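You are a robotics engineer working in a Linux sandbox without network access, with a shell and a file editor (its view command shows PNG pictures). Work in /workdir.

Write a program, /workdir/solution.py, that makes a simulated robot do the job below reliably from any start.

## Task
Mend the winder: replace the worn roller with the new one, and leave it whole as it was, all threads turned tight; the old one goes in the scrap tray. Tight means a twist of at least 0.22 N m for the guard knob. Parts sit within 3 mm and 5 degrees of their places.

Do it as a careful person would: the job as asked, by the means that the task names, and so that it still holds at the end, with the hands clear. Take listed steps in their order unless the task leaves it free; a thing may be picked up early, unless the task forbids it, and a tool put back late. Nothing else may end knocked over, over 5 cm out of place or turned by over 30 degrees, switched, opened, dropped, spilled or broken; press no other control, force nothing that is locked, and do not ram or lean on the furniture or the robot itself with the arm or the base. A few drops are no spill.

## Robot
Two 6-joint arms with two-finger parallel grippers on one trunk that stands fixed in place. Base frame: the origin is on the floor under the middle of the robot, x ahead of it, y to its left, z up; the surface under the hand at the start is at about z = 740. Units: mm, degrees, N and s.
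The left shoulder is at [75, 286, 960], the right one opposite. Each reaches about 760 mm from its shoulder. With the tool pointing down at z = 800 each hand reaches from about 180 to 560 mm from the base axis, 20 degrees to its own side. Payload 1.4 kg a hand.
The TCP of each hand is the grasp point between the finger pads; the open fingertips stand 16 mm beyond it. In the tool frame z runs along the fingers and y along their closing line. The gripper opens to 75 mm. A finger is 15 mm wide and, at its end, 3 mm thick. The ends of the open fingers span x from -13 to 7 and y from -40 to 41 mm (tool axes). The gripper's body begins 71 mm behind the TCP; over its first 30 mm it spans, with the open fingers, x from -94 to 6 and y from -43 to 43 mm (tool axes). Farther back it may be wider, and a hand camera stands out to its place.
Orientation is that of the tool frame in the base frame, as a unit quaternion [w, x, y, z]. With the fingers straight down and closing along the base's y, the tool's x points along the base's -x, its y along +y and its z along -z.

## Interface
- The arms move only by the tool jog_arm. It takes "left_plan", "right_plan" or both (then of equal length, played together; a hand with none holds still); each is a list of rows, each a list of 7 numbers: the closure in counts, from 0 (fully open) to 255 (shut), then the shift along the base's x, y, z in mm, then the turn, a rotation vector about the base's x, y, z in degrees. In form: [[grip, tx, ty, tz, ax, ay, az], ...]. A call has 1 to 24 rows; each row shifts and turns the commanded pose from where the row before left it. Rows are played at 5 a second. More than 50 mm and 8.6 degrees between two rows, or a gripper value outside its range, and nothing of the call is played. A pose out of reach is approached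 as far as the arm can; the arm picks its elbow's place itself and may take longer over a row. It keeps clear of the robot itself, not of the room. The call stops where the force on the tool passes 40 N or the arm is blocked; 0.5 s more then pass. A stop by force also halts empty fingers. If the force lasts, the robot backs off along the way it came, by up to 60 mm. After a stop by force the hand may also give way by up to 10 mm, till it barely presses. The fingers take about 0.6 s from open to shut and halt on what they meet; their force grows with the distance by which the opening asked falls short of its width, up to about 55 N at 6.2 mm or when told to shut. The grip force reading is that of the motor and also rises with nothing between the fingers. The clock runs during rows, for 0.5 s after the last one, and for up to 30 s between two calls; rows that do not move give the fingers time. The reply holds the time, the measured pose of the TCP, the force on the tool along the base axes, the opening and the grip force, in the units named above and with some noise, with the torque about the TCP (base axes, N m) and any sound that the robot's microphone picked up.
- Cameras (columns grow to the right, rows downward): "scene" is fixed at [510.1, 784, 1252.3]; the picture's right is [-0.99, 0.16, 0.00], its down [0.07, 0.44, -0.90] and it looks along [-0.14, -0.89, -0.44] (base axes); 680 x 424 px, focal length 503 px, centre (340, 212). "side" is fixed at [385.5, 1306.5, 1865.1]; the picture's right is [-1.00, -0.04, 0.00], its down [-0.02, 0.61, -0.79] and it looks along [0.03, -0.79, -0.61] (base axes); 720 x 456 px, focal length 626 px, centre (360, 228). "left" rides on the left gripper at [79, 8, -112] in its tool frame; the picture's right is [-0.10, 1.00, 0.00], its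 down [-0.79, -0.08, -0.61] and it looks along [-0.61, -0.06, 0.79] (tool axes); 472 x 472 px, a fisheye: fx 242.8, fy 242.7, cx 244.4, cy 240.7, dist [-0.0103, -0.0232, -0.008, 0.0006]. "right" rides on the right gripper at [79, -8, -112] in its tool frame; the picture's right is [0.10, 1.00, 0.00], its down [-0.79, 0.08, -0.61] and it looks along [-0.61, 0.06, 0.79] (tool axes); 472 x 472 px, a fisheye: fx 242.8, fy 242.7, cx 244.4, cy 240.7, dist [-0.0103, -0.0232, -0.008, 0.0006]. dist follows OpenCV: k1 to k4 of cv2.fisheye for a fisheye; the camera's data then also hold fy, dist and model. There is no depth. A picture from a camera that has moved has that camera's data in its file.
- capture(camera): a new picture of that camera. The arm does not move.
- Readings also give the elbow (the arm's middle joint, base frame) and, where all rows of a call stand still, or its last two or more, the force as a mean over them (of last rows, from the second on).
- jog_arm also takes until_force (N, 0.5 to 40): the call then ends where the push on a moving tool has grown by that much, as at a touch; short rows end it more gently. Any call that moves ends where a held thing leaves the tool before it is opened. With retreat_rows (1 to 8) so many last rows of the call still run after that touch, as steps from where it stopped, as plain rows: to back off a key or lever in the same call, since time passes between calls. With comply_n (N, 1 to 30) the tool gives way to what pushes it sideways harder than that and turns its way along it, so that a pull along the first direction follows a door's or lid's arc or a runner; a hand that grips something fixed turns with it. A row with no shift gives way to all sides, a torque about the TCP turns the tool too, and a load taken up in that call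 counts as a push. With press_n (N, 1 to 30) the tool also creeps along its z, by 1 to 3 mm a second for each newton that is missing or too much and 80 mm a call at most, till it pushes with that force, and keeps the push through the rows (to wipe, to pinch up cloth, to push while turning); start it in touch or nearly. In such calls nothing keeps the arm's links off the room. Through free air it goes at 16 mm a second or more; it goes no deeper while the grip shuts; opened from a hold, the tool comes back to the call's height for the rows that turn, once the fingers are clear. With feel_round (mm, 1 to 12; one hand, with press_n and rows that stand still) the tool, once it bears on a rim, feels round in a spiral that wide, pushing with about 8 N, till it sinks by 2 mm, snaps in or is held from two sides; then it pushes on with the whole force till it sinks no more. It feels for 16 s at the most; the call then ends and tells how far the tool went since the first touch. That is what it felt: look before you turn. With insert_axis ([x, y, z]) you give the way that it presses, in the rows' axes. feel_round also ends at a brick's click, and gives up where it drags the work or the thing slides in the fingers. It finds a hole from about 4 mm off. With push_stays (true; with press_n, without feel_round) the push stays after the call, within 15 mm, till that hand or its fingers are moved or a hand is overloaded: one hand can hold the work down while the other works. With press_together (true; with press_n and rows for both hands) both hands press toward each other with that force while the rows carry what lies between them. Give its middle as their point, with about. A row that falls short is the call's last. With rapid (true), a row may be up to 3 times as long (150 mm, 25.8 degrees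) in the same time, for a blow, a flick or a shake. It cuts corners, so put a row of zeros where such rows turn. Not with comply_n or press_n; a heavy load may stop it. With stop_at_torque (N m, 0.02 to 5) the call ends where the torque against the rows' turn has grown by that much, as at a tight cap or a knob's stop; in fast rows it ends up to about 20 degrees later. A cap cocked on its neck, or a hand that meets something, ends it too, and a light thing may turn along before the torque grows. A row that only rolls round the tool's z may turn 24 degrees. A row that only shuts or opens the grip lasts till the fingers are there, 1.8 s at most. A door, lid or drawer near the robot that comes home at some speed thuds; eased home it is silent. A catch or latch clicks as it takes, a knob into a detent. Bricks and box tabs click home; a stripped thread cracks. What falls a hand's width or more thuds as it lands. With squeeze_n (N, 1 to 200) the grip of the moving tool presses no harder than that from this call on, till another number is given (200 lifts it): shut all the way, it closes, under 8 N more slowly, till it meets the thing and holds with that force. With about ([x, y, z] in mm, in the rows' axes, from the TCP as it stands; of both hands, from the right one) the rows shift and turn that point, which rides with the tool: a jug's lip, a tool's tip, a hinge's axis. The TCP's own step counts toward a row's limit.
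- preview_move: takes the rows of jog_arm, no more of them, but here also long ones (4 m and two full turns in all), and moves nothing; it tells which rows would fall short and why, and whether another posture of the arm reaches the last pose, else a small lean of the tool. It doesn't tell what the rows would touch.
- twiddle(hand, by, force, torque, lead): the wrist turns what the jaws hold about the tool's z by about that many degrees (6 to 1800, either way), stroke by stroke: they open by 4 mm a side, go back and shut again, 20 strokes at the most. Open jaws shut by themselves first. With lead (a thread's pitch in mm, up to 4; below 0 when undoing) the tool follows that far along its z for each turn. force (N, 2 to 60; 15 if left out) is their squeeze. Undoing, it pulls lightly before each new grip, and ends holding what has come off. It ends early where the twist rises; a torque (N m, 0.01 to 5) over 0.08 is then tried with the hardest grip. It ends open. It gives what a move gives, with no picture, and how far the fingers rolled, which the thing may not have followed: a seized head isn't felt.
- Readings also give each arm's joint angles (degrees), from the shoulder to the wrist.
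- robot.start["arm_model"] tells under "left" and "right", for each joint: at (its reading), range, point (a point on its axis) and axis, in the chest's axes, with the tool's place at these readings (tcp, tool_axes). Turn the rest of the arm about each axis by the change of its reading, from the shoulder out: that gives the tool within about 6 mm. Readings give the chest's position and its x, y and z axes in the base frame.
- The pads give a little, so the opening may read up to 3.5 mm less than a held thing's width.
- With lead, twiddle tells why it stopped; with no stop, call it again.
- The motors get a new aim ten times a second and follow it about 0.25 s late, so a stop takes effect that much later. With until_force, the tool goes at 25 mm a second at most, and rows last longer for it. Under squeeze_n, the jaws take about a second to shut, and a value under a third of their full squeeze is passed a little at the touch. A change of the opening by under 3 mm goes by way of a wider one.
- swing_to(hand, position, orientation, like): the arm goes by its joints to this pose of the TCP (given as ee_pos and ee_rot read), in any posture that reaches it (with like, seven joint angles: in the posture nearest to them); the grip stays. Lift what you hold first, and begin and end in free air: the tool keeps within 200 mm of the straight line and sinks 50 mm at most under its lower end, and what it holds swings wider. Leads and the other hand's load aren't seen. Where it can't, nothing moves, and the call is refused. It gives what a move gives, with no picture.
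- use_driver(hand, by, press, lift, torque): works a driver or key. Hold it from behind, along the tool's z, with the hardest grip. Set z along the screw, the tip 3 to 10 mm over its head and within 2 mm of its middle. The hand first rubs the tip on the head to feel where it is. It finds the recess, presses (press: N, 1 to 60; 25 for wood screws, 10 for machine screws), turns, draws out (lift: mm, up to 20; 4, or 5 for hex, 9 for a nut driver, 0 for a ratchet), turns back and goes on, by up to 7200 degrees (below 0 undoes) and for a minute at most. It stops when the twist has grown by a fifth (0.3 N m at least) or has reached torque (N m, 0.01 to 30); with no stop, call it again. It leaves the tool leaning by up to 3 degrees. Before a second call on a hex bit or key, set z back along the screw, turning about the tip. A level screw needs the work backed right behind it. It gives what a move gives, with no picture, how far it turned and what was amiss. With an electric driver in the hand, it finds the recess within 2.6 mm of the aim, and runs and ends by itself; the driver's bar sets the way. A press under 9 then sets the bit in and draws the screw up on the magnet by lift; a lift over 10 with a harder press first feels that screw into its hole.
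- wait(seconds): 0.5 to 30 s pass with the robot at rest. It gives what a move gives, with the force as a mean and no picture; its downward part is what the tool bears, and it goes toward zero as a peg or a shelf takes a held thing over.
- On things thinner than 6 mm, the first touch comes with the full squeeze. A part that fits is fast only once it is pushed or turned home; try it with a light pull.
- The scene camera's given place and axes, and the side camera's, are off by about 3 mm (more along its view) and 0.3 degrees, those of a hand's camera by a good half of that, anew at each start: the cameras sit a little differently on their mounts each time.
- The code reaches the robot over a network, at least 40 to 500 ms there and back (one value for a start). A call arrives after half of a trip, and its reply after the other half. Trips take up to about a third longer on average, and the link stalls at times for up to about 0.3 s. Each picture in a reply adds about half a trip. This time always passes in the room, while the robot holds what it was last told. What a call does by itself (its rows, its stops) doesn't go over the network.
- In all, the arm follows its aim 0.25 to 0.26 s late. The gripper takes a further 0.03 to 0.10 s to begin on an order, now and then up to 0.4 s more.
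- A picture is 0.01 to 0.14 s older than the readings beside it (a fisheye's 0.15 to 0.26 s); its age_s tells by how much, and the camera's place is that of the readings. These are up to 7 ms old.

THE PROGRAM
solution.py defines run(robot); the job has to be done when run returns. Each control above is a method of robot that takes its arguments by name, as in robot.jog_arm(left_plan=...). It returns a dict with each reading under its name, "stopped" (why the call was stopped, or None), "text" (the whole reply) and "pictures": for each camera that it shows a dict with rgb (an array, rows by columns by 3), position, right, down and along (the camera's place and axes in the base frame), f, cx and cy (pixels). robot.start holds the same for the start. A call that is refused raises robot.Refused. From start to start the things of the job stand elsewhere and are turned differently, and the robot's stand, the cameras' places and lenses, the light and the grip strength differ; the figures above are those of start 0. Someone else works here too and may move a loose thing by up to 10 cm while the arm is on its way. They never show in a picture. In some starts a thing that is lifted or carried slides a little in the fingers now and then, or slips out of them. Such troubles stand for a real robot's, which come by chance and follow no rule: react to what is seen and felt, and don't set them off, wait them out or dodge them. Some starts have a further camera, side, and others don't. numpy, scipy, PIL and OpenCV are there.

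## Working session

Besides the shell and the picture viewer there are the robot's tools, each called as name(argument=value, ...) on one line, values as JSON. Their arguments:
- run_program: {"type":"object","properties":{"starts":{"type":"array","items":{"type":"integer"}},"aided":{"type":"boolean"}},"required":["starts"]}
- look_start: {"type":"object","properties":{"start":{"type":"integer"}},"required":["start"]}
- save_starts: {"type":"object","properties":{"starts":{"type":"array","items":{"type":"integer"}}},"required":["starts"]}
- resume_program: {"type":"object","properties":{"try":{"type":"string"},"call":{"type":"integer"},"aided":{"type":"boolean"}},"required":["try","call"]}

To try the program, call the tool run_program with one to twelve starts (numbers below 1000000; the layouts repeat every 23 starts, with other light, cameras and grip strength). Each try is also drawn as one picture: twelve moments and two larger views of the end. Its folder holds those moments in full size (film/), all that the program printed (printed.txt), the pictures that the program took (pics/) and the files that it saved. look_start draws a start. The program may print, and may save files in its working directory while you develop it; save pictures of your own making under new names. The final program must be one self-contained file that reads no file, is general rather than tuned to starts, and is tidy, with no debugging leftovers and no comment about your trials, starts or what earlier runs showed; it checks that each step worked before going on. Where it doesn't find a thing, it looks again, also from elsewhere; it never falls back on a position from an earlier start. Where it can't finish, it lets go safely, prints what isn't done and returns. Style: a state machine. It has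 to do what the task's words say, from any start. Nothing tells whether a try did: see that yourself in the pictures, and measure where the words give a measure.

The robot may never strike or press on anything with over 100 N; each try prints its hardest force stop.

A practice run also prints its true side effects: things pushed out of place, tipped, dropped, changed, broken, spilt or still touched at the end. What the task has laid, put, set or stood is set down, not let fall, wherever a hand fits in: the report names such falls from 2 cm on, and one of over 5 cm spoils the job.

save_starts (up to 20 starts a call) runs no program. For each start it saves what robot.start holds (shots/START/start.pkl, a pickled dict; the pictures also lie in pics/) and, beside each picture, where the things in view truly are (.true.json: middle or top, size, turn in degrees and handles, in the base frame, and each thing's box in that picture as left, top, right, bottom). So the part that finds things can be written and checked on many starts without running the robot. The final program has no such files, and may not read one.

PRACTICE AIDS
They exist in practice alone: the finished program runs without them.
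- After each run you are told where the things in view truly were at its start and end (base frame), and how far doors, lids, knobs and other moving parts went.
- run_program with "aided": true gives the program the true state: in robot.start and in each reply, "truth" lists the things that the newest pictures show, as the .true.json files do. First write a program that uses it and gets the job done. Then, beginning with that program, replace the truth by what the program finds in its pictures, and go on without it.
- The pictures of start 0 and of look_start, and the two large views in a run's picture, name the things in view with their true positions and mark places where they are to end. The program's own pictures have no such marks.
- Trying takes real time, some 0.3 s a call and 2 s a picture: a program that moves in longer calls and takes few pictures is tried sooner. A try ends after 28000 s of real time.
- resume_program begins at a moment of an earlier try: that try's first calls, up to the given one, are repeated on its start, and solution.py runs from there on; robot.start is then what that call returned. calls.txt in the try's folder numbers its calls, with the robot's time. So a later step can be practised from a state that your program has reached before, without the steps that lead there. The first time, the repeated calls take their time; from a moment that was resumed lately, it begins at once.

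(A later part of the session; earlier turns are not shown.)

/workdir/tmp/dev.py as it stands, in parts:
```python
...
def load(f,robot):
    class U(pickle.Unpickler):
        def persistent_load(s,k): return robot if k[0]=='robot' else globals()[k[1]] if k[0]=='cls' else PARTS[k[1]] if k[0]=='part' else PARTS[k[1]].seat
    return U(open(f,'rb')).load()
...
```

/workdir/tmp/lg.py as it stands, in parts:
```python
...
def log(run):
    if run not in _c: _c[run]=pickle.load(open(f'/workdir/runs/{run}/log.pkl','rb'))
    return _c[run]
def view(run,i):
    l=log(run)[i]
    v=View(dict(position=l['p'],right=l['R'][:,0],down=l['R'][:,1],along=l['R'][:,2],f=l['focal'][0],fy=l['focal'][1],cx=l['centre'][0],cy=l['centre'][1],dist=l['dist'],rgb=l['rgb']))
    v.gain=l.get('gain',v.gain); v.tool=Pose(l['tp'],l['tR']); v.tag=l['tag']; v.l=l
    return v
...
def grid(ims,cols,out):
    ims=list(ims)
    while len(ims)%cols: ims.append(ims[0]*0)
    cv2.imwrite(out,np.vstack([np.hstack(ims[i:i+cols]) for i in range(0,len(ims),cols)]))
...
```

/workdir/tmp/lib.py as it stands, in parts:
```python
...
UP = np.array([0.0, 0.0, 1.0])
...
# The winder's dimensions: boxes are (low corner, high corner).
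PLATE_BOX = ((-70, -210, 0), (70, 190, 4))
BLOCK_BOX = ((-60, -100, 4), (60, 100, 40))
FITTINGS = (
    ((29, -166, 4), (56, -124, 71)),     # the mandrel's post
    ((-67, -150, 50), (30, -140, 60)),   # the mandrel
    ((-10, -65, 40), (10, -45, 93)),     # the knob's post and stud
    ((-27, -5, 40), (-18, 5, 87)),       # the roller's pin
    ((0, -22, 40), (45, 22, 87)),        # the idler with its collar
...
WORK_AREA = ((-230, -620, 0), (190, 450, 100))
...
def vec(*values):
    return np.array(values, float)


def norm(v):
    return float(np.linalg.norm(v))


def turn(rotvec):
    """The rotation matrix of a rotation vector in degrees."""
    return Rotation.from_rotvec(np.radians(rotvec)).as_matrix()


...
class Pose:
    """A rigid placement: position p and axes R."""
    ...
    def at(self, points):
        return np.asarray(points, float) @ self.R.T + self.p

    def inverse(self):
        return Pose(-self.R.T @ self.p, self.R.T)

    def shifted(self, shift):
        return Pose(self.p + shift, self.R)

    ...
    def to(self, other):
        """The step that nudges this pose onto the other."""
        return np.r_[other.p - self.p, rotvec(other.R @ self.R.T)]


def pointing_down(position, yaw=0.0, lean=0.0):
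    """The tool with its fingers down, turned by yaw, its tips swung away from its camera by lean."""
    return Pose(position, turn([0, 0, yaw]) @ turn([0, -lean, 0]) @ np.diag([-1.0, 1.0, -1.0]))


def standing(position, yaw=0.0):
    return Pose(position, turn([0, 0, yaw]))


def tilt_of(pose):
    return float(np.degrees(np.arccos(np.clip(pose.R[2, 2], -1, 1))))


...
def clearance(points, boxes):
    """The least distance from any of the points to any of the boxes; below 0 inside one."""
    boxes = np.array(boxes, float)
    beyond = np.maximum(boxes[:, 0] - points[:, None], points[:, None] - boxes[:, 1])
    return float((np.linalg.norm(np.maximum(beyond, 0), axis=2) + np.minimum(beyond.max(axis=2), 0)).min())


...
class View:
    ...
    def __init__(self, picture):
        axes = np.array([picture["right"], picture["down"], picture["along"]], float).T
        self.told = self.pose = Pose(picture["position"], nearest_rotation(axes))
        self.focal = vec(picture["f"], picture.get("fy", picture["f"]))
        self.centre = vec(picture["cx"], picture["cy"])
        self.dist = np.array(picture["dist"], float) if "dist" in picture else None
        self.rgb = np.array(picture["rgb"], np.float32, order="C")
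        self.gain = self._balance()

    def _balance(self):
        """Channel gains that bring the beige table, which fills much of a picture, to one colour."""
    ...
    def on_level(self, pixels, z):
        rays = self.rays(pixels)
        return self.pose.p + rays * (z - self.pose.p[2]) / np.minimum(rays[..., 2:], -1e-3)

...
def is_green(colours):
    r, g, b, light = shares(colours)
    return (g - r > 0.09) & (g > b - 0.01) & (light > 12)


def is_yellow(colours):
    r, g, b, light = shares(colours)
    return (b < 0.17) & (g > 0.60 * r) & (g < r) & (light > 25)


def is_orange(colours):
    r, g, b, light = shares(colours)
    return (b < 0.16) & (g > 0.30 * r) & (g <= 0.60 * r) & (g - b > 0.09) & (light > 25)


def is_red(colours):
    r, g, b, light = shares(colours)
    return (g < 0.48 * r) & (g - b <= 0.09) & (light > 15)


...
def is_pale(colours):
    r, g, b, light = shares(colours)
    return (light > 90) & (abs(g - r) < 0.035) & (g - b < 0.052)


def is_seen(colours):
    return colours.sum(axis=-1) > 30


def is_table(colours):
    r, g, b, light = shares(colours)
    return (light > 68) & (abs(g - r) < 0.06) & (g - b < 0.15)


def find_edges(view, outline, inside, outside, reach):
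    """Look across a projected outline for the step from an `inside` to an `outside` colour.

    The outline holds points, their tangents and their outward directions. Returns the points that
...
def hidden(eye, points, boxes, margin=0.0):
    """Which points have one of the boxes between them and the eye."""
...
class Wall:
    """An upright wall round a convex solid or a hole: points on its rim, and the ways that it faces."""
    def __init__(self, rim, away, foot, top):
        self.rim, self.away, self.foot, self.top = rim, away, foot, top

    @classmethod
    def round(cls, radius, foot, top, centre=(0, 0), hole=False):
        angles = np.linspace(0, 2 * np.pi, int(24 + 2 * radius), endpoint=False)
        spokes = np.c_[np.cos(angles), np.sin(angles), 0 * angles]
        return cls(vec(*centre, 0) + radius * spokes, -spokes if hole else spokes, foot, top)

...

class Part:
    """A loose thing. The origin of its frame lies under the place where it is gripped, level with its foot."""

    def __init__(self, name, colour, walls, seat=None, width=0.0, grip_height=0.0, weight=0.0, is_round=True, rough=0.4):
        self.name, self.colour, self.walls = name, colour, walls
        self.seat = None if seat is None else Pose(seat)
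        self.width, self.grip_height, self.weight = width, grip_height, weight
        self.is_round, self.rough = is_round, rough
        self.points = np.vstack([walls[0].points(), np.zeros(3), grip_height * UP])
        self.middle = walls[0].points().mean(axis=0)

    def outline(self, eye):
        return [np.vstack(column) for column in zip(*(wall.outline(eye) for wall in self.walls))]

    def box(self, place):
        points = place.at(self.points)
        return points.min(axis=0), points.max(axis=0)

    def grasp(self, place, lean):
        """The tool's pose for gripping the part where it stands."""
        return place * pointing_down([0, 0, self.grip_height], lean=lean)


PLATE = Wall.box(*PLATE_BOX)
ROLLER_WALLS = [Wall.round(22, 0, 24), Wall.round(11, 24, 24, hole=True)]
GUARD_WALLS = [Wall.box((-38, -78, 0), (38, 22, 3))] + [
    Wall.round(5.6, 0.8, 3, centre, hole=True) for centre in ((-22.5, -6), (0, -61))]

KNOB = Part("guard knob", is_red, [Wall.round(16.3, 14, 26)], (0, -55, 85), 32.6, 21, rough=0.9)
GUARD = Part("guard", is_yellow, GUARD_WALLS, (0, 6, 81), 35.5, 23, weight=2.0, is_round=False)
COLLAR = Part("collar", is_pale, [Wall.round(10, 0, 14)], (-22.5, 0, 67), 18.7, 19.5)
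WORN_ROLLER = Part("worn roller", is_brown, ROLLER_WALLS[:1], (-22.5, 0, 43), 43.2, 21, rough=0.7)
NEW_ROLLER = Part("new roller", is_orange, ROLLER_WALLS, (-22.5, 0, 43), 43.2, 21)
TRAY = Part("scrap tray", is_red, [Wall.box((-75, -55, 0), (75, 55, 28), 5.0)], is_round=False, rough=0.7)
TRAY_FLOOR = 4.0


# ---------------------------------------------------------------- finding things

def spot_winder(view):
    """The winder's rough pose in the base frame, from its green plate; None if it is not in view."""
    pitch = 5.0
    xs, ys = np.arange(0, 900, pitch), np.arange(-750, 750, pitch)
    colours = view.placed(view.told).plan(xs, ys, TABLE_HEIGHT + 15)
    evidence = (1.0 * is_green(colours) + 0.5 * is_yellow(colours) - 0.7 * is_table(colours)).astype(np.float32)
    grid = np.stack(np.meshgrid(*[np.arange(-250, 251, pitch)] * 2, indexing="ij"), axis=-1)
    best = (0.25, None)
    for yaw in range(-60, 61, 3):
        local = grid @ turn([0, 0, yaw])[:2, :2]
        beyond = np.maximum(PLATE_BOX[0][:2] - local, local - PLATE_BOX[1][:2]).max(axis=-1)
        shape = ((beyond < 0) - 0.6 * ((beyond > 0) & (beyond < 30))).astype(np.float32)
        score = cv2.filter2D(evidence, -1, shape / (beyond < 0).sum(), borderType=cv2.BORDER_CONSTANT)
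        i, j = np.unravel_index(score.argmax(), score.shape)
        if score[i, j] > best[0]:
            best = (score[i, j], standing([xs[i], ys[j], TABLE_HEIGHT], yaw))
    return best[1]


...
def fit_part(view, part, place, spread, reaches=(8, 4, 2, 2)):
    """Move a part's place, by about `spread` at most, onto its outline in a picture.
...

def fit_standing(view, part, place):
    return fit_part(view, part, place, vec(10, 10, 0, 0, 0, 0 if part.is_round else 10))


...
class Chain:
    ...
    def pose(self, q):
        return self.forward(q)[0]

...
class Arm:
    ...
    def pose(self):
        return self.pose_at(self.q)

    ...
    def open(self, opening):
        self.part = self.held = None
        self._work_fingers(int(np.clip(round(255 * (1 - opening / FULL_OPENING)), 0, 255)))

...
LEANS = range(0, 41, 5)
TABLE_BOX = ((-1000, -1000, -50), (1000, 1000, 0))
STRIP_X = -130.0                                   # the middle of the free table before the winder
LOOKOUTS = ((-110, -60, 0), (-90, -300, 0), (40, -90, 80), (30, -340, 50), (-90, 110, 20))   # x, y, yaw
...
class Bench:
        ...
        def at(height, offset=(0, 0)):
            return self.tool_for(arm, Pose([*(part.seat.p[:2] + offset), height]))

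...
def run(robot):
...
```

View /workdir/tmp/a.png

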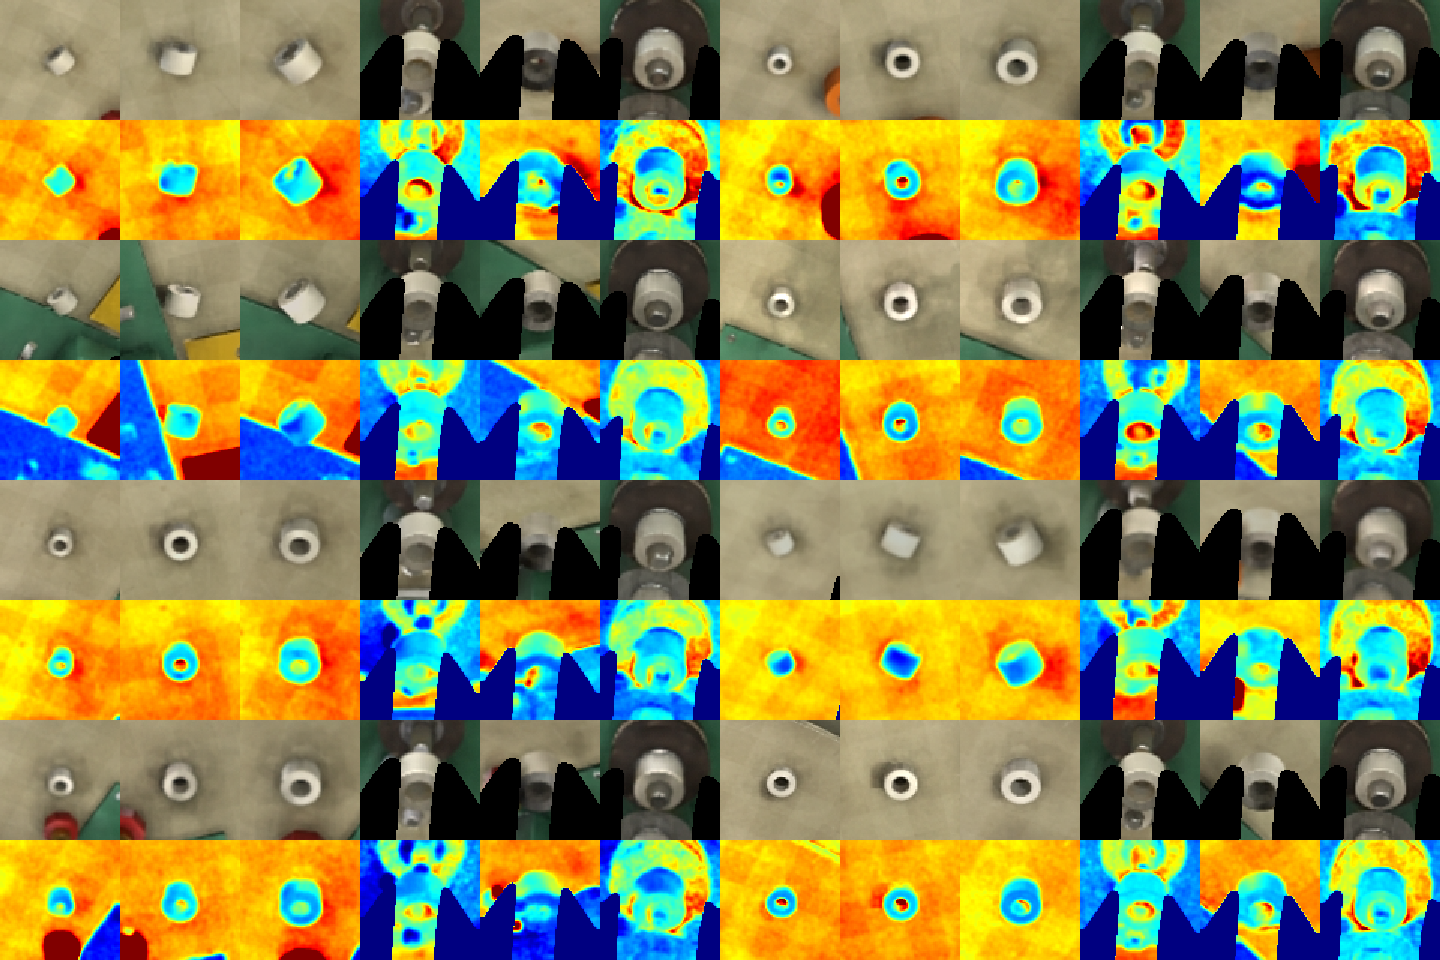

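```bash
cd /workdir && cp -r src old/src_023 && python3 - <<'E'
s=open('src/b_view.py').read()
s=s.replace("""    return (light > 90) & (abs(g - r) < 0.035) & (g - b < 0.052)
""","""    return (light > 72) & (abs(g - r) < 0.035) & ((r + g) / 2 - b < 0.065)
""")
s=s.replace('''        self.gain = self._balance()
''','''        self.gain = self._balance()
''')
open('src/b_view.py','w').write(s)
s=open('src/c_winder.py').read()
i=s.index('class Part:')
s=s[:i]+'''class Part:
    """A loose thing. The origin of its frame lies under the place where it is gripped, level with its foot.

    Its `body` has the part's colour and its `marks` have another; `holes` add to its outline.
    `tilts` are the angles by which it can be tipped over and still rest.
    """

    def __init__(self, name, colour, body, marks=(), holes=(), tilts=(0,), seat=None,
                 width=0.0, grip_height=0.0, weight=0.0, rough=0.4):
        self.name, self.colour, self.body, self.marks, self.holes = name, colour, body, marks, holes
        self.tilts, self.is_round = tilts, len(tilts) > 1
        self.seat = None if seat is None else Pose(seat)
        self.width, self.grip_height, self.weight, self.rough = width, grip_height, weight, rough
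        self.points = np.vstack([wall.points()[::2] for wall in (*body, *marks)])
        self.middle = body[0].points().mean(axis=0)

    def outline(self, eye):
        return [np.vstack(column) for column in zip(*(wall.outline(eye) for wall in (self.body[0], *self.holes)))]

    def box(self, place):
        points = place.at(self.points)
        return points.min(axis=0), points.max(axis=0)

    def rest(self, tilt):
        """The part's pose when it rests on the origin, tipped over by this angle."""
        axes = turn([0, tilt, 0])
        return Pose([-axes[0, 2] * self.middle[2], 0, -(self.points @ axes[2]).min()], axes)

    def stances(self, place):
        """Each way to face the part: a frame on the ground under it, and the part's tilt in that frame."""
        if not self.is_round:
            return [(place, 0)]
        foot = vec(*place.at(self.middle)[:2], self.box(place)[0][2])
        tilt = 90 * round(tilt_of(place) / 90)
        if tilt != 90:
            return [(standing(foot, yaw), signed) for yaw in range(-120, 121, 15) for signed in {tilt, -tilt}]
        yaw = np.degrees(np.arctan2(place.R[1, 2], place.R[0, 2]))
        ways = ((0, 90), (180, -90)) + (() if 180 in self.tilts else ((0, -90), (180, 90)))
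        return [(standing(foot, yaw + back), signed) for back, signed in ways]

    def hold(self, lean, tilt=0):
        """The part's pose in the tool frame when it is gripped at this lean."""
        rest, axes = self.rest(tilt), pointing_down(UP, lean=lean).R
        height = rest.at(self.middle)[2] if tilt else self.grip_height
        height = max(height, 3 + ((PAD - FINGERTIP) @ axes[2]).max())
        return Pose(height * UP - axes @ PAD, axes).inverse() * rest


PAD = vec(-2, 0, 8)                                # the middle of the pads, and their lower corners, in the tool frame
FINGERTIP = vec((5, 0, 16), (-13, 0, 16))
PLATE = Wall.box(*PLATE_BOX)
TYRE, HUB = [Wall.round(22, 0, 24)], [Wall.round(11, 0, 0), Wall.round(11, 24, 24)]

KNOB = Part("guard knob", is_red, [Wall.round(16.3, 14, 26)], [Wall.round(9.5, 0, 14)], tilts=(0, 90, 180),
            seat=(0, -55, 85), width=32.6, grip_height=14, rough=0.9)
GUARD = Part("guard", is_yellow, [Wall.box((-38, -78, 0), (38, 22, 3)), Wall.box((-4, -18, 3), (4, 18, 24))],
             holes=[Wall.round(5.6, 0.8, 3, centre, hole=True) for centre in ((-22.5, -6), (0, -61))],
             seat=(0, 6, 81), width=35.5, grip_height=15, weight=2.0)
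COLLAR = Part("collar", is_pale, [Wall.round(10, 0, 14)], [Wall.round(4.5, 0, 0), Wall.round(4.5, 14, 14)],
              tilts=(0, 90), seat=(-22.5, 0, 67), width=18.7, grip_height=11.5)
WORN_ROLLER = Part("worn roller", is_brown, TYRE, HUB, tilts=(0, 90),
                   seat=(-22.5, 0, 43), width=43.2, grip_height=13, rough=0.7)
NEW_ROLLER = Part("new roller", is_orange, TYRE, HUB, [Wall.round(11, 24, 24, hole=True)], tilts=(0, 90),
                  seat=(-22.5, 0, 43), width=43.2, grip_height=13)
TRAY = Part("scrap tray", is_red, [Wall.box((-75, -55, 0), (75, 55, 28), 5.0)], rough=0.7)
TRAY_FLOOR = 4.0


# ---------------------------------------------------------------- finding things

'''+s[s.index('def spot_winder'):s.index('def fit_standing')]+'''def fit_resting(view, part, place):
    """The part's place, slid over its ground onto its outline in a picture."""
    can_turn = not part.is_round or 45 < tilt_of(place) < 135
    return fit_part(view, part, place, vec(10, 10, 0, 0, 0, 10 * can_turn))[0]


def likeness(view, part, place):
    """How well the picture shows the part at this place, from 0 to 1."""
    pixels = view.pixels(place.at(part.points))
    border = 0.1 * np.ptp(pixels, axis=0) + 2
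    low, high = pixels.min(axis=0) - border, pixels.max(axis=0) + border
    pitch = (high - low).max() / 48
    colours = view.colours(np.stack(np.meshgrid(*[np.arange(a, b, pitch) for a, b in zip(low, high)]), axis=-1))
    drawn = np.zeros(colours.shape[:2], np.uint8)
    for wall in sorted((*part.body, *part.marks), key=lambda wall: -norm(place.at(wall.middle) - view.pose.p)):
        corners = ((view.pixels(place.at(wall.points())) - low) * 16 / pitch).astype(np.int32)
        cv2.fillConvexPoly(drawn, cv2.convexHull(corners), 1 if wall in part.body else 2, shift=4)
    coloured, seen = part.colour(colours), is_seen(colours)
    marked = seen & ~coloured & ~is_table(colours) & ~is_green(colours)
    agreeing = ((drawn == 1) & coloured).sum() + ((drawn == 2) & marked).sum()
    return agreeing / max((((drawn > 0) | coloured) & seen).sum(), 0.5 * (drawn > 0).sum(), 1)


def ground_under(point, grounds):
    """The height of the highest of these boxes under a point."""
    return max(high[2] for low, high in grounds if low[0] < point[0] < high[0] and low[1] < point[1] < high[1])


def patches(view, part):
    """The pixels round each patch of the part's colour."""
    mask = part.colour(cv2.GaussianBlur(view.rgb, (3, 3), 0) * view.gain).astype(np.uint8)
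    mask = cv2.morphologyEx(mask, cv2.MORPH_OPEN, np.ones((3, 3)))
    contours, _ = cv2.findContours(mask, cv2.RETR_EXTERNAL, cv2.CHAIN_APPROX_NONE)
    return [contour[:, 0].astype(float) for contour in contours if cv2.contourArea(contour) > 40]


def guess_places(view, part, grounds):
    """The places on these grounds at which the part would make one of the picture's patches of its colour."""
    size = np.sort(np.ptp(part.points, axis=0))
    for pixels in patches(view, part):
        for level in {high[2] for _, high in grounds}:
            points = view.on_level(pixels, level + part.middle[2])
            centre, sides, angle = cv2.minAreaRect(points[:, :2].astype(np.float32))
            middle = vec(*centre, level + part.middle[2])[None]
            if not (0.55 * size[2] < max(sides) < 1.2 * size[2] + 45 and min(sides) > 0.35 * size[1]):
                continue
            if clearance(middle, [WORK_AREA]) > 0 or ground_under(centre, grounds) != level:
                continue
            if hidden(view.pose.p, middle + 6 * UP, (BLOCK_BOX,) + FITTINGS)[0]:
                continue
            for tilt in part.tilts:
                rest = part.rest(tilt)
                spot = view.on_level(view.pixels(middle[0]), level + rest.at(part.middle)[2])
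                yaws = angle + np.arange(0, 360, 90) if not part.is_round else range(0, 360, 20) if tilt == 90 else [0]
                for yaw in yaws:
                    place = standing([0, 0, level], yaw) * rest
                    yield place.shifted(spot - place.at(part.middle))


def spot_part(view, part, grounds, expected=None):
    """Where the part rests in this picture, or None."""
    def rating(place):
        return likeness(view, part, place)

    guesses = sorted(guess_places(view, part, grounds), key=rating, reverse=True)
    tries = [guess for tilt in part.tilts for guess in [g for g in guesses if abs(tilt_of(g) - tilt) < 45][:4]]
    fits = [fit_resting(view, part, place) for place in tries + [expected] * (expected is not None)]
    best = max(fits, key=rating, default=None)
    return best if best is not None and rating(best) > 0.55 else None


'''
s=s.replace('''        self.rim, self.away, self.foot, self.top = rim, away, foot, top
''','''        self.rim, self.away, self.foot, self.top = rim, away, foot, top
        self.middle = self.points().mean(axis=0)
''').replace("self.middle = body[0].points().mean(axis=0)","self.middle = body[0].middle")
open('src/c_winder.py','w').write(s)
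s=open('src/a_head.py').read()
s=s.replace('''PLATE_BOX = (''','''TABLE_BOX = ((-1000, -1000, -50), (1000, 1000, 0))
PLATE_BOX = (''',1)
open('src/a_head.py','w').write(s)
E
cat src/[a-d]_*.py > tmp/lib.py; cd tmp; cat > f1.py <<'E'
from lg import *
import sys,glob,time,os
from multiprocessing import Pool
NAMES={'guard knob':KNOB,'roller guard':GUARD,'spacer collar':COLLAR,'worn roller':WORN_ROLLER,'roller':NEW_ROLLER,'scrap tray':TRAY}
CEN={'guard knob':(0,0,13),'roller guard':(0,-28,12),'spacer collar':(0,0,7),'worn roller':(0,0,12),'roller':(0,0,12),'scrap tray':(0,0,14)}
G=(TABLE_BOX,PLATE_BOX,BLOCK_BOX)
def origin(L): return np.r_[[np.array(t.get('centre',t.get('top')))[:2]-(0,290) for l in L for t in l['truth'] or [] if t['name']=='scrap tray'][0],740]
def one(run):
    L=log(run); out=[]
    if not L or not L[0]['truth']: return out
    o=origin(L)
    for i,l in enumerate(L):
        v=view(run,i)
        for name,part in NAMES.items():
            if ONLY and name not in ONLY: continue
            if l['part']==part.name: continue
            T=[(np.array(t['centre'])-o,t['tilt']) for t in l['truth'] if t['name']==name and 'centre' in t]
            T=[t for t in T if norm(t[0]-(22.5,0,74))>3]
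            t0=time.time(); p=spot_part(v,part,G); dt=time.time()-t0
            t=T[0] if T else None
            seated=t is not None and part.seat is not None and norm((t[0]-part.seat.at(CEN[name]))*(1,1,.3))<5
            seat=likeness(v,part,part.seat) if part.seat is not None else 0
            px=v.pixels(t[0]) if t else None
            out.append(dict(run=run,i=i,name=name,true=t,seated=seated,seat=seat,dist=norm(v.pose.p-t[0]) if t else 0,px=px,sd=norm(v.pose.p-(0,0,80)),tool=l['tp'],
                found=None if p is None else (p.at(CEN[name]),tilt_of(p),likeness(v,part,p)),dt=dt,tag=l['tag']))
    return out
ONLY=sys.argv[2:]
if __name__=='__main__':
    runs=[os.path.basename(r) for pat in sys.argv[1].split(',') for r in sorted(glob.glob(f'/workdir/runs/{pat}*'))]
    with Pool(os.cpu_count()) as P: R=sum(P.map(one,runs),[])
    pickle.dump(R,open('f1.pkl','wb'))
E
cat > f2.py <<'E'
from lg import *
R=pickle.load(open('f1.pkl','rb'))
for name in sorted({r['name'] for r in R}):
    Q=[r for r in R if r['name']==name]
    good=[r for r in Q if r['found'] and r['true'] and norm(r['found'][0]-r['true'][0])<20]
    fp=[r for r in Q if r['found'] and not any(r is g for g in good)]
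    miss=[r for r in Q if not r['found'] and r['true'] and not r['seated'] and r['dist']<280 and r['px'][1]<200]
    f=(lambda a:min(a,180-a)) if name!='guard knob' else (lambda a:a)
    wrong=[r for r in good if abs(f(r['found'][1])-f(r['true'][1]))>20]
    near=[r for r in good if r['dist']<220]
    print(name,len(Q),'good',len(good),'fp',len(fp),'miss',len(miss),'wrong tilt',len(wrong),'dt max %.2f'%max(r['dt'] for r in Q),'like near',np.percentile([r['found'][2] for r in near] or [0],[0,10,50]),'err',np.percentile([norm(r['found'][0]-r['true'][0]) for r in near] or [0],[50,90,100]))
    for tag,X in (('fp',sorted(fp,key=lambda r:-r['found'][2])),('miss',miss),('wrong',wrong)):
        for r in X[:6]: print('   ',tag,r['run'],r['i'],r['tag'][:22],'true',r['true'] and (r['true'][0],r['true'][1]),'d %.0f'%r['dist'],'found',r['found'] and (r['found'][0].round(),round(r['found'][1]),round(r['found'][2],2)))
E
nproc; time OMP_NUM_THREADS=1 python3 f1.py 023,018 && python3 f2.py | sed 's/array//g; s/np.float64//g'
```

```text
2
guard knob 705 good 189 fp 161 miss 69 wrong tilt 71 dt max 0.18 like near [0.57 0.74 0.85] err [ 2.27  8.85 18.51]
    fp 018_start6 2 survey survey true (([  0., -55.,  98.]), 0) d 410 found (([ 61., -40.,  56.]), 90, (0.92))
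    fp 018_start1 3 survey find true (([  0., -55.,  98.]), 0) d 398 found (([ 58., -52.,  56.]), 90, (0.91))
    fp 018_start6 3 survey find true (([  0., -55.,  98.]), 0) d 410 found (([ 61., -41.,  56.]), 90, (0.91))
    fp 018_start9 3 survey find true (([  0., -55.,  98.]), 0) d 357 found (([ 34., -42.,  53.]), 0, (0.9))
    fp 018_start9 2 survey survey true (([  0., -55.,  98.]), 0) d 357 found (([ 34., -42.,  53.]), 0, (0.89))
    fp 023_start9 3 survey find true (([  0., -55.,  98.]), 0) d 357 found (([ 35., -42.,  53.]), 0, (0.89))
    miss 023_start12 12 drop guard knob drop true (([ -94., -305.,   13.]), 180) d 256 found None
    miss 023_start12 34 drop worn roller drop true (([ -94., -305.,   13.]), 180) d 218 found None
    miss 023_start7 23 take_off_collar check_ true (([ -52., -377.,   17.]), 93) d 199 found None
    miss 023_start7 25 drop spacer collar dro true (([ -52., -377.,   17.]), 93) d 274 found None
    miss 023_start9 25 drop spacer collar dro true (([ -28., -376.,   13.]), 0) d 262 found None
    miss 018_start1 13 take_off_guard pick_up true (([-135., -200.,   13.]), 0) d 275 found None
    wrong 023_start13 34 drop worn roller drop true (([  -3., -230.,   13.]), 180) d 336 found (([  -2., -239.,   16.]), 90, (0.78))
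    wrong 023_start15 23 take_off_collar check_ true (([ -29., -270.,   13.]), 0) d 205 found (([ -22., -273.,   16.]), 90, (0.87))
    wrong 023_start15 24 drop spacer collar dro true (([ -29., -270.,   13.]), 0) d 320 found (([ -22., -273.,   16.]), 90, (0.85))
    wrong 023_start9 23 take_off_collar check_ true (([ -28., -376.,   13.]), 0) d 247 found (([ -19., -386.,   13.]), 180, (0.66))
    wrong 023_start9 24 drop spacer collar dro true (([ -28., -376.,   13.]), 0) d 355 found (([ -20., -382.,   13.]), 180, (0.64))
    wrong 023_start9 26 drop spacer collar dro true (([ -28., -376.,   13.]), 0) d 282 found (([ -17., -388.,   13.]), 180, (0.69))
roller 740 good 394 fp 3 miss 2 wrong tilt 3 dt max 0.21 like near [0.55 0.57 0.74] err [1.54 3.35 8.17]
    fp 023_start13 27 drop spacer collar dro true (([  62., -311.,   12.]), 0) d 258 found (([  44., -318.,   22.]), 90, (0.65))
    fp 018_start22 1 survey find true (([-138., -157.,   12.]), 0) d 537 found (([-132., -140.,   22.]), 90, (0.62))
    fp 018_start3 51 fit_guard find true (([-23.,   0.,  55.]), 0) d 239 found (([-46., -13.,  62.]), 90, (0.56))
    miss 018_start21 22 take_off_collar check_ true (([-136.,   -5.,   12.]), 0) d 243 found None
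    miss 018_start21 28 take_off_worn_roller c true (([-136.,   -5.,   12.]), 0) d 187 found None
    wrong 023_start7 10 take_off_knob check_ho true (([ -32., -275.,   12.]), 0) d 234 found (([ -43., -285.,   22.]), 90, (0.73))
    wrong 023_start9 13 drop guard knob drop true (([  -4., -280.,   12.]), 0) d 239 found (([ -18., -284.,   22.]), 90, (0.72))
    wrong 018_start1 18 take_off_collar hover_ true (([ -73., -341.,   12.]), 0) d 404 found (([ -66., -327.,   22.]), 90, (0.66))
roller guard 691 good 241 fp 105 miss 26 wrong tilt 0 dt max 0.26 like near [0.57 0.63 0.86] err [ 0.95 12.4  17.12]
    fp 018_start21 0 survey survey true (([  0., -22.,  93.]), 0) d 414 found (([ 25., -52.,  52.]), 0, (0.81))
    fp 018_start3 13 take_off_guard hover_o true (([  0., -22.,  93.]), 0) d 185 found (([  9., -16.,  52.]), 0, (0.76))
    fp 018_start8 12 take_off_guard hover_o true (([  0., -22.,  93.]), 0) d 188 found (([  9., -16.,  52.]), 0, (0.76))
    fp 023_start13 15 take_off_guard hover_o true (([  0., -22.,  93.]), 0) d 181 found (([ 16., -15.,  52.]), 0, (0.75))
    fp 023_start0 1 survey find true (([  0., -22.,  93.]), 0) d 419 found (([ 34., -88.,  52.]), 0, (0.74))
    fp 018_start21 12 take_off_guard hover_o true (([  0., -22.,  93.]), 0) d 189 found (([  9., -40.,  52.]), 0, (0.73))
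    miss 018_start11 22 take_off_collar check_ true (([-127.,  -67.,   12.]), 0) d 213 found None
    miss 018_start11 28 take_off_worn_roller c true (([-127.,  -67.,   12.]), 0) d 221 found None
    miss 018_start11 30 take_off_worn_roller c true (([-127.,  -67.,   12.]), 0) d 223 found None
    miss 018_start14 25 take_off_collar check_ true (([-128.,  -68.,   12.]), 0) d 219 found None
    miss 018_start22 22 take_off_collar check_ true (([-129.,  -17.,   12.]), 0) d 241 found None
    miss 018_start22 28 take_off_worn_roller c true (([-129.,  -17.,   12.]), 0) d 199 found None
scrap tray 752 good 363 fp 11 miss 0 wrong tilt 0 dt max 0.11 like near [0.61 0.66 0.76] err [ 1.68 10.38 15.94]
    fp 018_start22 4 take_off_knob take_off true (([  0., 290.,  14.]), 0) d 441 found (([ 12., 322.,  14.]), 0, (0.76))
    fp 018_start8 22 take_off_collar check_ true (([  0., 290.,  14.]), 0) d 348 found (([ 26., 307.,  14.]), 0, (0.72))
    fp 018_start22 22 take_off_collar check_ true (([  0., 290.,  14.]), 0) d 349 found (([ 25., 306.,  14.]), 0, (0.68))
    fp 018_start21 22 take_off_collar check_ true (([  0., 290.,  14.]), 0) d 348 found (([ 24., 308.,  14.]), 0, (0.67))
    fp 018_start1 29 scrap_worn_roller find true (([  0., 290.,  14.]), 0) d 313 found (([-21., 312.,  14.]), 0, (0.65))
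    fp 018_start1 28 take_off_worn_roller c true (([  0., 290.,  14.]), 0) d 314 found (([-23., 315.,  14.]), 0, (0.64))
spacer collar 709 good 124 fp 223 miss 10 wrong tilt 14 dt max 0.53 like near [0.66 0.8  0.83] err [0.64 2.91 4.48]
    fp 018_start8 8 take_off_knob take true (([-22.,   0.,  74.]), 0) d 154 found (([  64., -244.,   10.]), 90, (0.78))
    fp 023_start5 6 take_off_knob take true None d 0 found (([  71., -255.,   10.]), 90, (0.77))
    fp 018_start1 38 fit_new_roller pick_up true (([-38.,  63.,  47.]), 0) d 441 found (([-187., -359.,   10.]), 90, (0.76))
    fp 023_start5 32 drop worn roller drop true None d 0 found (([-98.,  94.,  10.]), 90, (0.76))
    fp 018_start21 20 take_off_collar pick_u true (([-22.,   0.,  74.]), 0) d 148 found (([-140.,   -5.,    7.]), 0, (0.75))
    fp 023_start0 17 take_off_guard check_h true (([-22.,   0.,  74.]), 0) d 183 found (([ 148., -104.,   10.]), 90, (0.75))
    miss 023_start12 32 take_off_worn_roller c true (([ -24., -363.,    9.]), 90) d 230 found None
    miss 023_start15 28 take_off_worn_roller p true (([-153., -197.,    7.]), 180) d 264 found None
    miss 023_start15 29 take_off_worn_roller p true (([-153., -197.,    7.]), 180) d 261 found None
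    miss 023_start7 27 take_off_worn_roller h true (([ -85., -128.,    9.]), 90) d 239 found None
    miss 023_start7 28 take_off_worn_roller p true (([ -85., -128.,    9.]), 90) d 206 found None
    miss 023_start9 27 take_off_worn_roller h true (([-109., -177.,    7.]), 0) d 271 found None
    wrong 023_start12 34 drop worn roller drop true (([ -24., -363.,    9.]), 90) d 261 found (([ -21., -368.,    7.]), 0, (0.56))
    wrong 018_start1 33 scrap_worn_roller find true (([-38.,  63.,  47.]), 0) d 366 found (([-40.,  65.,  50.]), 90, (0.82))
    wrong 018_start1 35 scrap_worn_roller scra true (([-38.,  63.,  47.]), 0) d 365 found (([-40.,  65.,  50.]), 90, (0.82))
    wrong 018_start1 44 fit_collar pick_up true (([-38.,  61.,  47.]), 0) d 147 found (([-40.,  60.,  50.]), 90, (0.9))
    wrong 018_start14 32 scrap_worn_roller find true (([-32.,  68.,  47.]), 0) d 227 found (([-34.,  65.,  50.]), 90, (0.75))
    wrong 018_start14 38 scrap_worn_roller scra true (([-32.,  68.,  47.]), 0) d 363 found (([-32.,  67.,  50.]), 90, (0.78))
worn roller 691 good 114 fp 10 miss 0 wrong tilt 1 dt max 0.17 like near [0.56 0.59 0.67] err [1.99 5.31 7.38]
    fp 018_start21 18 take_off_collar hover_ true (([-22.,   0.,  55.]), 0) d 206 found (([-168.,  -16.,   22.]), 90, (0.67))
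    fp 018_start21 23 take_off_worn_roller h true (([-23.,   0.,  55.]), 0) d 182 found (([-165.,  -14.,   22.]), 90, (0.63))
    fp 018_start21 21 take_off_collar check_ true (([-23.,   0.,  55.]), 0) d 197 found (([-167.,  -13.,   22.]), 90, (0.63))
    fp 018_start21 4 take_off_knob take_off true (([-22.,   0.,  55.]), 0) d 224 found (([-163.,  -15.,   22.]), 90, (0.63))
    fp 018_start21 5 take_off_knob take_off true (([-22.,   0.,  55.]), 0) d 206 found (([-158.,  -23.,   22.]), 90, (0.59))
    fp 018_start21 25 take_off_worn_roller p true (([-22.,   0.,  56.]), 0) d 143 found (([-160.,  -29.,   22.]), 90, (0.58))
    wrong 018_start9 45 fit_collar find true (([ -6., 290.,  16.]), 0) d 484 found (([ -9., 288.,  22.]), 90, (0.58))
real	1m30.724s
user	2m33.640s
sys	0m7.172s
```

```bash
cd /workdir/tmp && cat > f3.py <<'E'
from lg import *
import sys
def crop(run,i,c,part,r=45):
    v=view(run,i); u=v.pixels(np.array(c,float)).round().astype(int).clip(r,471-r)
    col=(v.rgb*v.gain)[u[1]-r:u[1]+r,u[0]-r:u[0]+r]
    m=np.zeros(col.shape,np.uint8); m[is_table(col)]=(0,90,90); m[is_green(col)]=(0,120,0); m[part.colour(col)]=255
    im=cv2.resize(np.vstack([np.clip(col[...,::-1],0,255).astype(np.uint8),m]),(160,320),interpolation=cv2.INTER_NEAREST)
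    return cv2.putText(im,f'{run[:3]}_{run[9:]}:{i}',(2,12),0,.45,(0,255,255))
if __name__=='__main__':
  C=[('023_start12',12,(-94,-305,13),KNOB),('023_start12',34,(-94,-305,13),KNOB),('023_start7',23,(-52,-377,17),KNOB),('023_start9',25,(-28,-376,13),KNOB),('023_start15',23,(-29,-270,13),KNOB),('023_start9',23,(-28,-376,13),KNOB),('018_start1',13,(-135,-200,13),KNOB),
  ('023_start7',10,(-32,-275,12),NEW_ROLLER),('023_start9',13,(-4,-280,12),NEW_ROLLER),
  ('018_start8',8,(64,-244,10),COLLAR),('023_start5',6,(71,-255,10),COLLAR),('018_start1',38,(-187,-359,10),COLLAR),('023_start0',17,(148,-104,10),COLLAR),('018_start1',44,(-38,61,47),COLLAR),('023_start7',28,(-85,-128,9),COLLAR),('018_start21',18,(-168,-16,22),WORN_ROLLER),('023_start0',33,(-99,-166,12),WORN_ROLLER),('018_start11',22,(-127,-67,12),GUARD)]
  grid([crop(*c) for c in C],9,'a.png')
E
python3 f3.py
```

```text
(no output)
```

View /workdir/tmp/a.png

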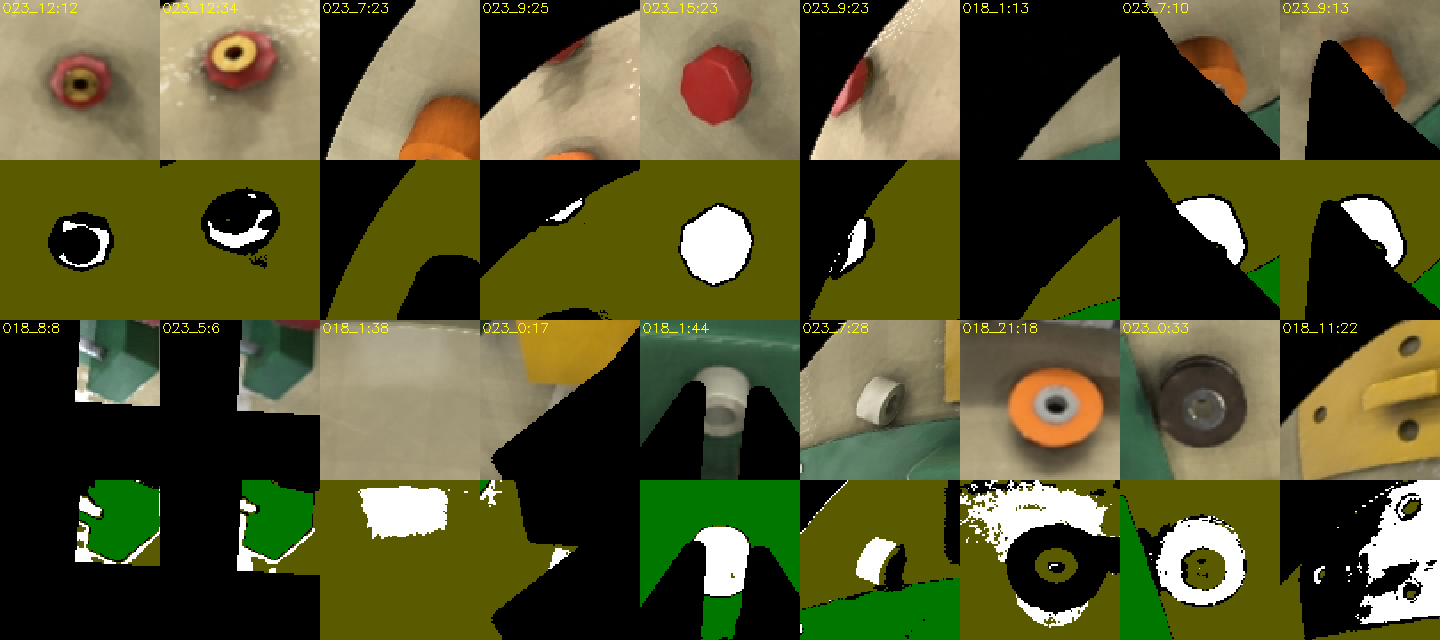

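```bash
cd /workdir && python3 - <<'E'
s=open('src/b_view.py').read()
s=s.replace("(b < 0.17) & (g > 0.60 * r) & (g < r) & (light > 25)","(b < 0.21) & (g > 0.62 * r) & (g < r) & (light > 25)")
s=s.replace("(b < 0.16) & (g > 0.30 * r) & (g <= 0.60 * r) & (g - b > 0.09) & (light > 25)","(b < 0.2) & (g <= 0.65 * r) & (g - b > 0.3 * (r - g)) & (light > 25)")
s=s.replace("(g < 0.48 * r) & (g - b <= 0.09) & (light > 15)","(g < 0.65 * r) & (g - b < 0.25 * (r - g)) & (light > 15)")
s=s.replace("(light > 72) & (abs(g - r) < 0.035)","(light > 58) & (abs(g - r) < 0.035)")
s=s.replace('''    return (light > 68) & (abs(g - r) < 0.06) & (g - b < 0.15)
''','''    return (light > 68) & (abs(g - r) < 0.06) & (g - b < 0.15)


def is_ground(colours):
    return is_green(colours) | is_table(colours) & ~is_pale(colours)
''')
open('src/b_view.py','w').write(s)
s=open('src/c_winder.py').read()
s=s.replace("marked = seen & ~coloured & ~is_table(colours) & ~is_green(colours)","marked = seen & ~coloured & ~is_ground(colours)")
s=s.replace("0.5 * (drawn > 0).sum(), 1)","0.75 * (drawn > 0).sum(), 1)")
s=s.replace('''    return [contour[:, 0].astype(float) for contour in contours if cv2.contourArea(contour) > 40]
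''','''    for contour in contours:
        if cv2.contourArea(contour) > 40:
            pixels = contour[:, 0].astype(float)
            around = view.colours(1.5 * pixels[None] - 0.5 * pixels.mean(axis=0))
            if (is_ground(around) | is_red(around) | is_yellow(around)).mean() > 0.3:
                yield pixels
''').replace('"""The pixels round each patch of the part\'s colour."""','"""The pixels round each patch of the part\'s colour that could be a thing of its own."""')
s=s.replace('''    return fit_part(view, part, place, vec(10, 10, 0, 0, 0, 10 * can_turn))[0]
''','''    return fit_part(view, part, place, vec(10, 10, 0, 0, 0, 10 * can_turn))
''')
s=s[:s.index('def spot_part')]+'''def spot_part(view, part, grounds, expected=None):
    """Where the part rests in this picture, or None."""
    def rated(guess):
        place, share = fit_resting(view, part, guess)
        rating = likeness(view, part, place) * min(1.0, 0.7 + share)
        if expected is not None:
            moved = expected.to(place)
            rating += 0.06 * (norm(moved[:3]) < 8 and norm(moved[3:]) < 25) - 0.001 * max(0, norm(moved[:3]) - 150)
        return rating, place

    guesses = sorted(guess_places(view, part, grounds), key=lambda place: -likeness(view, part, place))
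    tries = [guess for tilt in part.tilts for guess in [g for g in guesses if abs(tilt_of(g) - tilt) < 45][:4]]
    rating, place = max(map(rated, tries + [expected] * (expected is not None)), key=lambda fit: fit[0], default=(0, None))
    return place if rating > 0.55 else None


'''
open('src/c_winder.py','w').write(s)
s=open('tmp/f1.py').read()
s=s.replace("            t0=time.time(); p=","""            t=T[0] if T else None
            if t is not None and part.seat is not None and norm((t[0]-part.seat.at(CEN[name]))*(1,1,.3))<5: SEAT.append((run,i,name,likeness(v,part,part.seat))); continue
            if t is None and not any(q['name']==name and 'centre' in q and norm(np.array(q['centre'])-o-(22.5,0,74))>3 and (part.seat is None or norm((np.array(q['centre'])-o-part.seat.at(CEN[name]))*(1,1,.3))>5) for m in L[:i] for q in m['truth']): continue
            t0=time.time(); p=""").replace("ONLY=sys","SEAT=[]\nONLY=sys")
s=s.replace("tag=l['tag']))","tag=l['tag'],vis=is_seen(v.colours(v.pixels(t[0]+part.points-CEN[name])[None])).mean() if t else 0,share=p and fit_resting(v,part,p)[1]))")
open('tmp/f1.py','w').write(s)
s=open('tmp/f2.py').read()
s=s.replace("r['dist']<280 and r['px'][1]<200","r['dist']<330 and r['vis']>0.9").replace("wrong=[r for r in good if ","wrong=[r for r in good if r['dist']<200 and r['vis']>0.9 and ").replace("near=[r for r in good if r['dist']<220]","near=[r for r in good if r['dist']<200 and r['vis']>0.9]")
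s=s.replace("round(r['found'][2],2)))","round(r['found'][2],2),round(r['share'],2)))").replace("'err',","'share',np.percentile([r['share'] for r in near] or [0],[0,10,50]),'err',")
open('tmp/f2.py','w').write(s)
E
cat src/[a-d]_*.py > tmp/lib.py; cd tmp; time OMP_NUM_THREADS=1 python3 f1.py 023,018 && python3 f2.py | sed 's/array//g; s/np.float64//g; s/[()]//g'
```

```text
guard knob 492 good 153 fp 2 miss 22 wrong tilt 0 dt max 0.10 like near [0.81 0.82 0.87] share [0.61 0.66 0.89] err [1.89 3.16 3.68]
    fp 018_start6 34 scrap_worn_roller chec true [-135., -169.,   13.], 0 d 493 found [ 58., 286.,  16.], 90, 0.64, 0.2
    fp 018_start22 28 take_off_worn_roller c true [-134., -256.,   13.], 0 d 389 found [-61., 257.,  16.], 90, 0.59, 0.68
    miss 023_start13 16 take_off_guard pick_up true [  -3., -230.,   13.], 180 d 315 found None
    miss 023_start13 17 take_off_guard pick_up true [  -3., -230.,   13.], 180 d 312 found None
    miss 023_start13 29 take_off_worn_roller p true [  -3., -230.,   13.], 180 d 295 found None
    miss 023_start13 30 take_off_worn_roller p true [  -3., -230.,   13.], 180 d 294 found None
    miss 023_start15 28 take_off_worn_roller p true [ -29., -270.,   13.], 0 d 320 found None
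    miss 023_start15 29 take_off_worn_roller p true [ -29., -270.,   13.], 0 d 318 found None
roller 648 good 328 fp 11 miss 7 wrong tilt 0 dt max 0.21 like near [0.85 0.86 0.9 ] share [0.54 0.61 0.84] err [1.26 3.12 4.71]
    fp 023_start13 32 take_off_worn_roller c true [  62., -311.,   12.], 0 d 306 found [  42., -321.,   22.], 90, 0.79, 0.36
    fp 018_start3 36 scrap_worn_roller find true [  45., -326.,   12.], 0 d 532 found [  53., -354.,   12.], 0, 0.74, 0.66
    fp 023_start10 0 survey survey true [  46., -257.,   12.], 0 d 606 found [  52., -282.,   12.], 0, 0.71, 0.69
    fp 018_start16 19 take_off_guard check_h true [-101., -152.,   12.], 0 d 356 found [-101., -133.,   22.], 90, 0.66, 0.41
    fp 023_start12 35 drop worn roller drop true [  94., -284.,   12.], 0 d 334 found [  77., -288.,   22.], 90, 0.66, 0.43
    fp 018_start1 6 take_off_knob take true [ -73., -341.,   12.], 0 d 411 found [ -81., -324.,   22.], 90, 0.65, 0.4
    miss 023_start0 23 take_off_collar check_ true [ -46., -284.,   12.], 0 d 273 found None
    miss 023_start10 23 take_off_collar check_ true [  46., -257.,   12.], 0 d 280 found None
    miss 018_start14 7 take_off_knob take_off true [ 99., -35.,  12.], 0 d 317 found None
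    miss 018_start14 8 take_off_knob take_off true [ 99., -35.,  12.], 0 d 293 found None
    miss 018_start14 15 take_off_guard hover_o true [ 99., -35.,  12.], 0 d 304 found None
    miss 018_start14 25 take_off_collar check_ true [ 99., -35.,  12.], 0 d 308 found None
roller guard 341 good 250 fp 0 miss 18 wrong tilt 0 dt max 0.15 like near [0.82 0.87 0.92] share [0.38 0.61 0.85] err [ 0.7   1.46 16.82]
    miss 023_start7 23 take_off_collar check_ true [-115.,  -46.,   12.], 0 d 260 found None
    miss 018_start14 32 scrap_worn_roller find true [-128.,  -68.,   12.], 0 d 233 found None
    miss 018_start14 33 scrap_worn_roller pick true [-128.,  -68.,   12.], 0 d 205 found None
    miss 018_start14 34 scrap_worn_roller pick true [-128.,  -68.,   12.], 0 d 205 found None
    miss 018_start14 35 scrap_worn_roller chec true [-128.,  -68.,   12.], 0 d 219 found None
    miss 018_start22 22 take_off_collar check_ true [-129.,  -17.,   12.], 0 d 241 found None
scrap tray 752 good 355 fp 14 miss 0 wrong tilt 0 dt max 0.13 like near [0. 0. 0.] share [0. 0. 0.] err [0. 0. 0.]
    fp 023_start12 5 take_off_knob take_off true [  0., 290.,  14.], 0 d 437 found [ 11., 320.,  14.], 0, 0.77, 0.38
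    fp 018_start8 22 take_off_collar check_ true [  0., 290.,  14.], 0 d 348 found [ 23., 323.,  14.], 0, 0.76, 0.44
    fp 018_start21 22 take_off_collar check_ true [  0., 290.,  14.], 0 d 348 found [ 20., 314.,  14.], 0, 0.7, 0.32
    fp 018_start22 22 take_off_collar check_ true [  0., 290.,  14.], 0 d 349 found [ 24., 306.,  14.], 0, 0.69, 0.43
    fp 018_start3 23 take_off_collar check_ true [  0., 290.,  14.], 0 d 348 found [ 17., 301.,  14.], 0, 0.68, 0.31
    fp 023_start15 26 drop spacer collar dro true [  0., 290.,  14.], 0 d 602 found [-25., 312.,  14.], 0, 0.66, 0.41
spacer collar 230 good 126 fp 30 miss 13 wrong tilt 4 dt max 0.37 like near [0.66 0.78 0.83] share [0.45 0.74 0.93] err [0.74 3.5  4.48]
    fp 018_start1 38 fit_new_roller pick_up true [-38.,  63.,  47.], 0 d 441 found [-187., -359.,   10.], 90, 0.76, 0.25
    fp 018_start21 30 scrap_worn_roller find true [-25.,  30.,  47.], 0 d 271 found [-118.,  167.,   10.], 90, 0.71, 0.7
    fp 018_start1 37 fit_new_roller pick_up true [-38.,  63.,  47.], 0 d 440 found [-187., -357.,   10.], 90, 0.7, 0.27
    fp 018_start1 28 take_off_worn_roller c true [-38.,  63.,  47.], 0 d 224 found [-216.,  -61.,    7.], 0, 0.69, 0.48
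    fp 018_start1 39 fit_new_roller check_h true [-38.,  63.,  47.], 0 d 447 found [-189., -360.,   10.], 90, 0.69, 0.32
    fp 018_start21 29 scrap_worn_roller find true [-25.,  30.,  47.], 0 d 280 found [-118.,  165.,   10.], 90, 0.68, 0.55
    miss 023_start13 28 take_off_worn_roller h true [ -50., -255.,    7.], 0 d 326 found None
    miss 023_start13 29 take_off_worn_roller p true [ -50., -255.,    7.], 0 d 305 found None
    miss 023_start13 30 take_off_worn_roller p true [ -50., -255.,    7.], 0 d 304 found None
    miss 023_start13 35 drop worn roller drop true [ -50., -255.,    7.], 0 d 273 found None
    miss 023_start7 27 take_off_worn_roller h true [ -85., -128.,    9.], 90 d 239 found None
    miss 023_start7 28 take_off_worn_roller p true [ -85., -128.,    9.], 90 d 206 found None
    wrong 018_start1 42 fit_collar find true [-38.,  63.,  47.], 0 d 182 found [-40.,  62.,  50.], 90, 0.82, 0.77
    wrong 018_start3 45 fit_collar find true [-33.,  62.,  47.], 0 d 182 found [-35.,  62.,  50.], 90, 0.81, 0.5
    wrong 018_start3 46 fit_collar pick_up true [-33.,  62.,  47.], 0 d 147 found [-36.,  61.,  50.], 90, 0.84, 0.48
    wrong 018_start6 45 fit_collar pick_up true [-34.,  64.,  47.], 0 d 149 found [-36.,  63.,  50.], 90, 0.82, 0.45
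worn roller 169 good 108 fp 0 miss 0 wrong tilt 0 dt max 0.17 like near [0.8  0.81 0.83] share [0.66 0.73 0.94] err [1.33 4.24 5.25]
real	1m0.616s
user	1m44.326s
sys	0m5.793s
```

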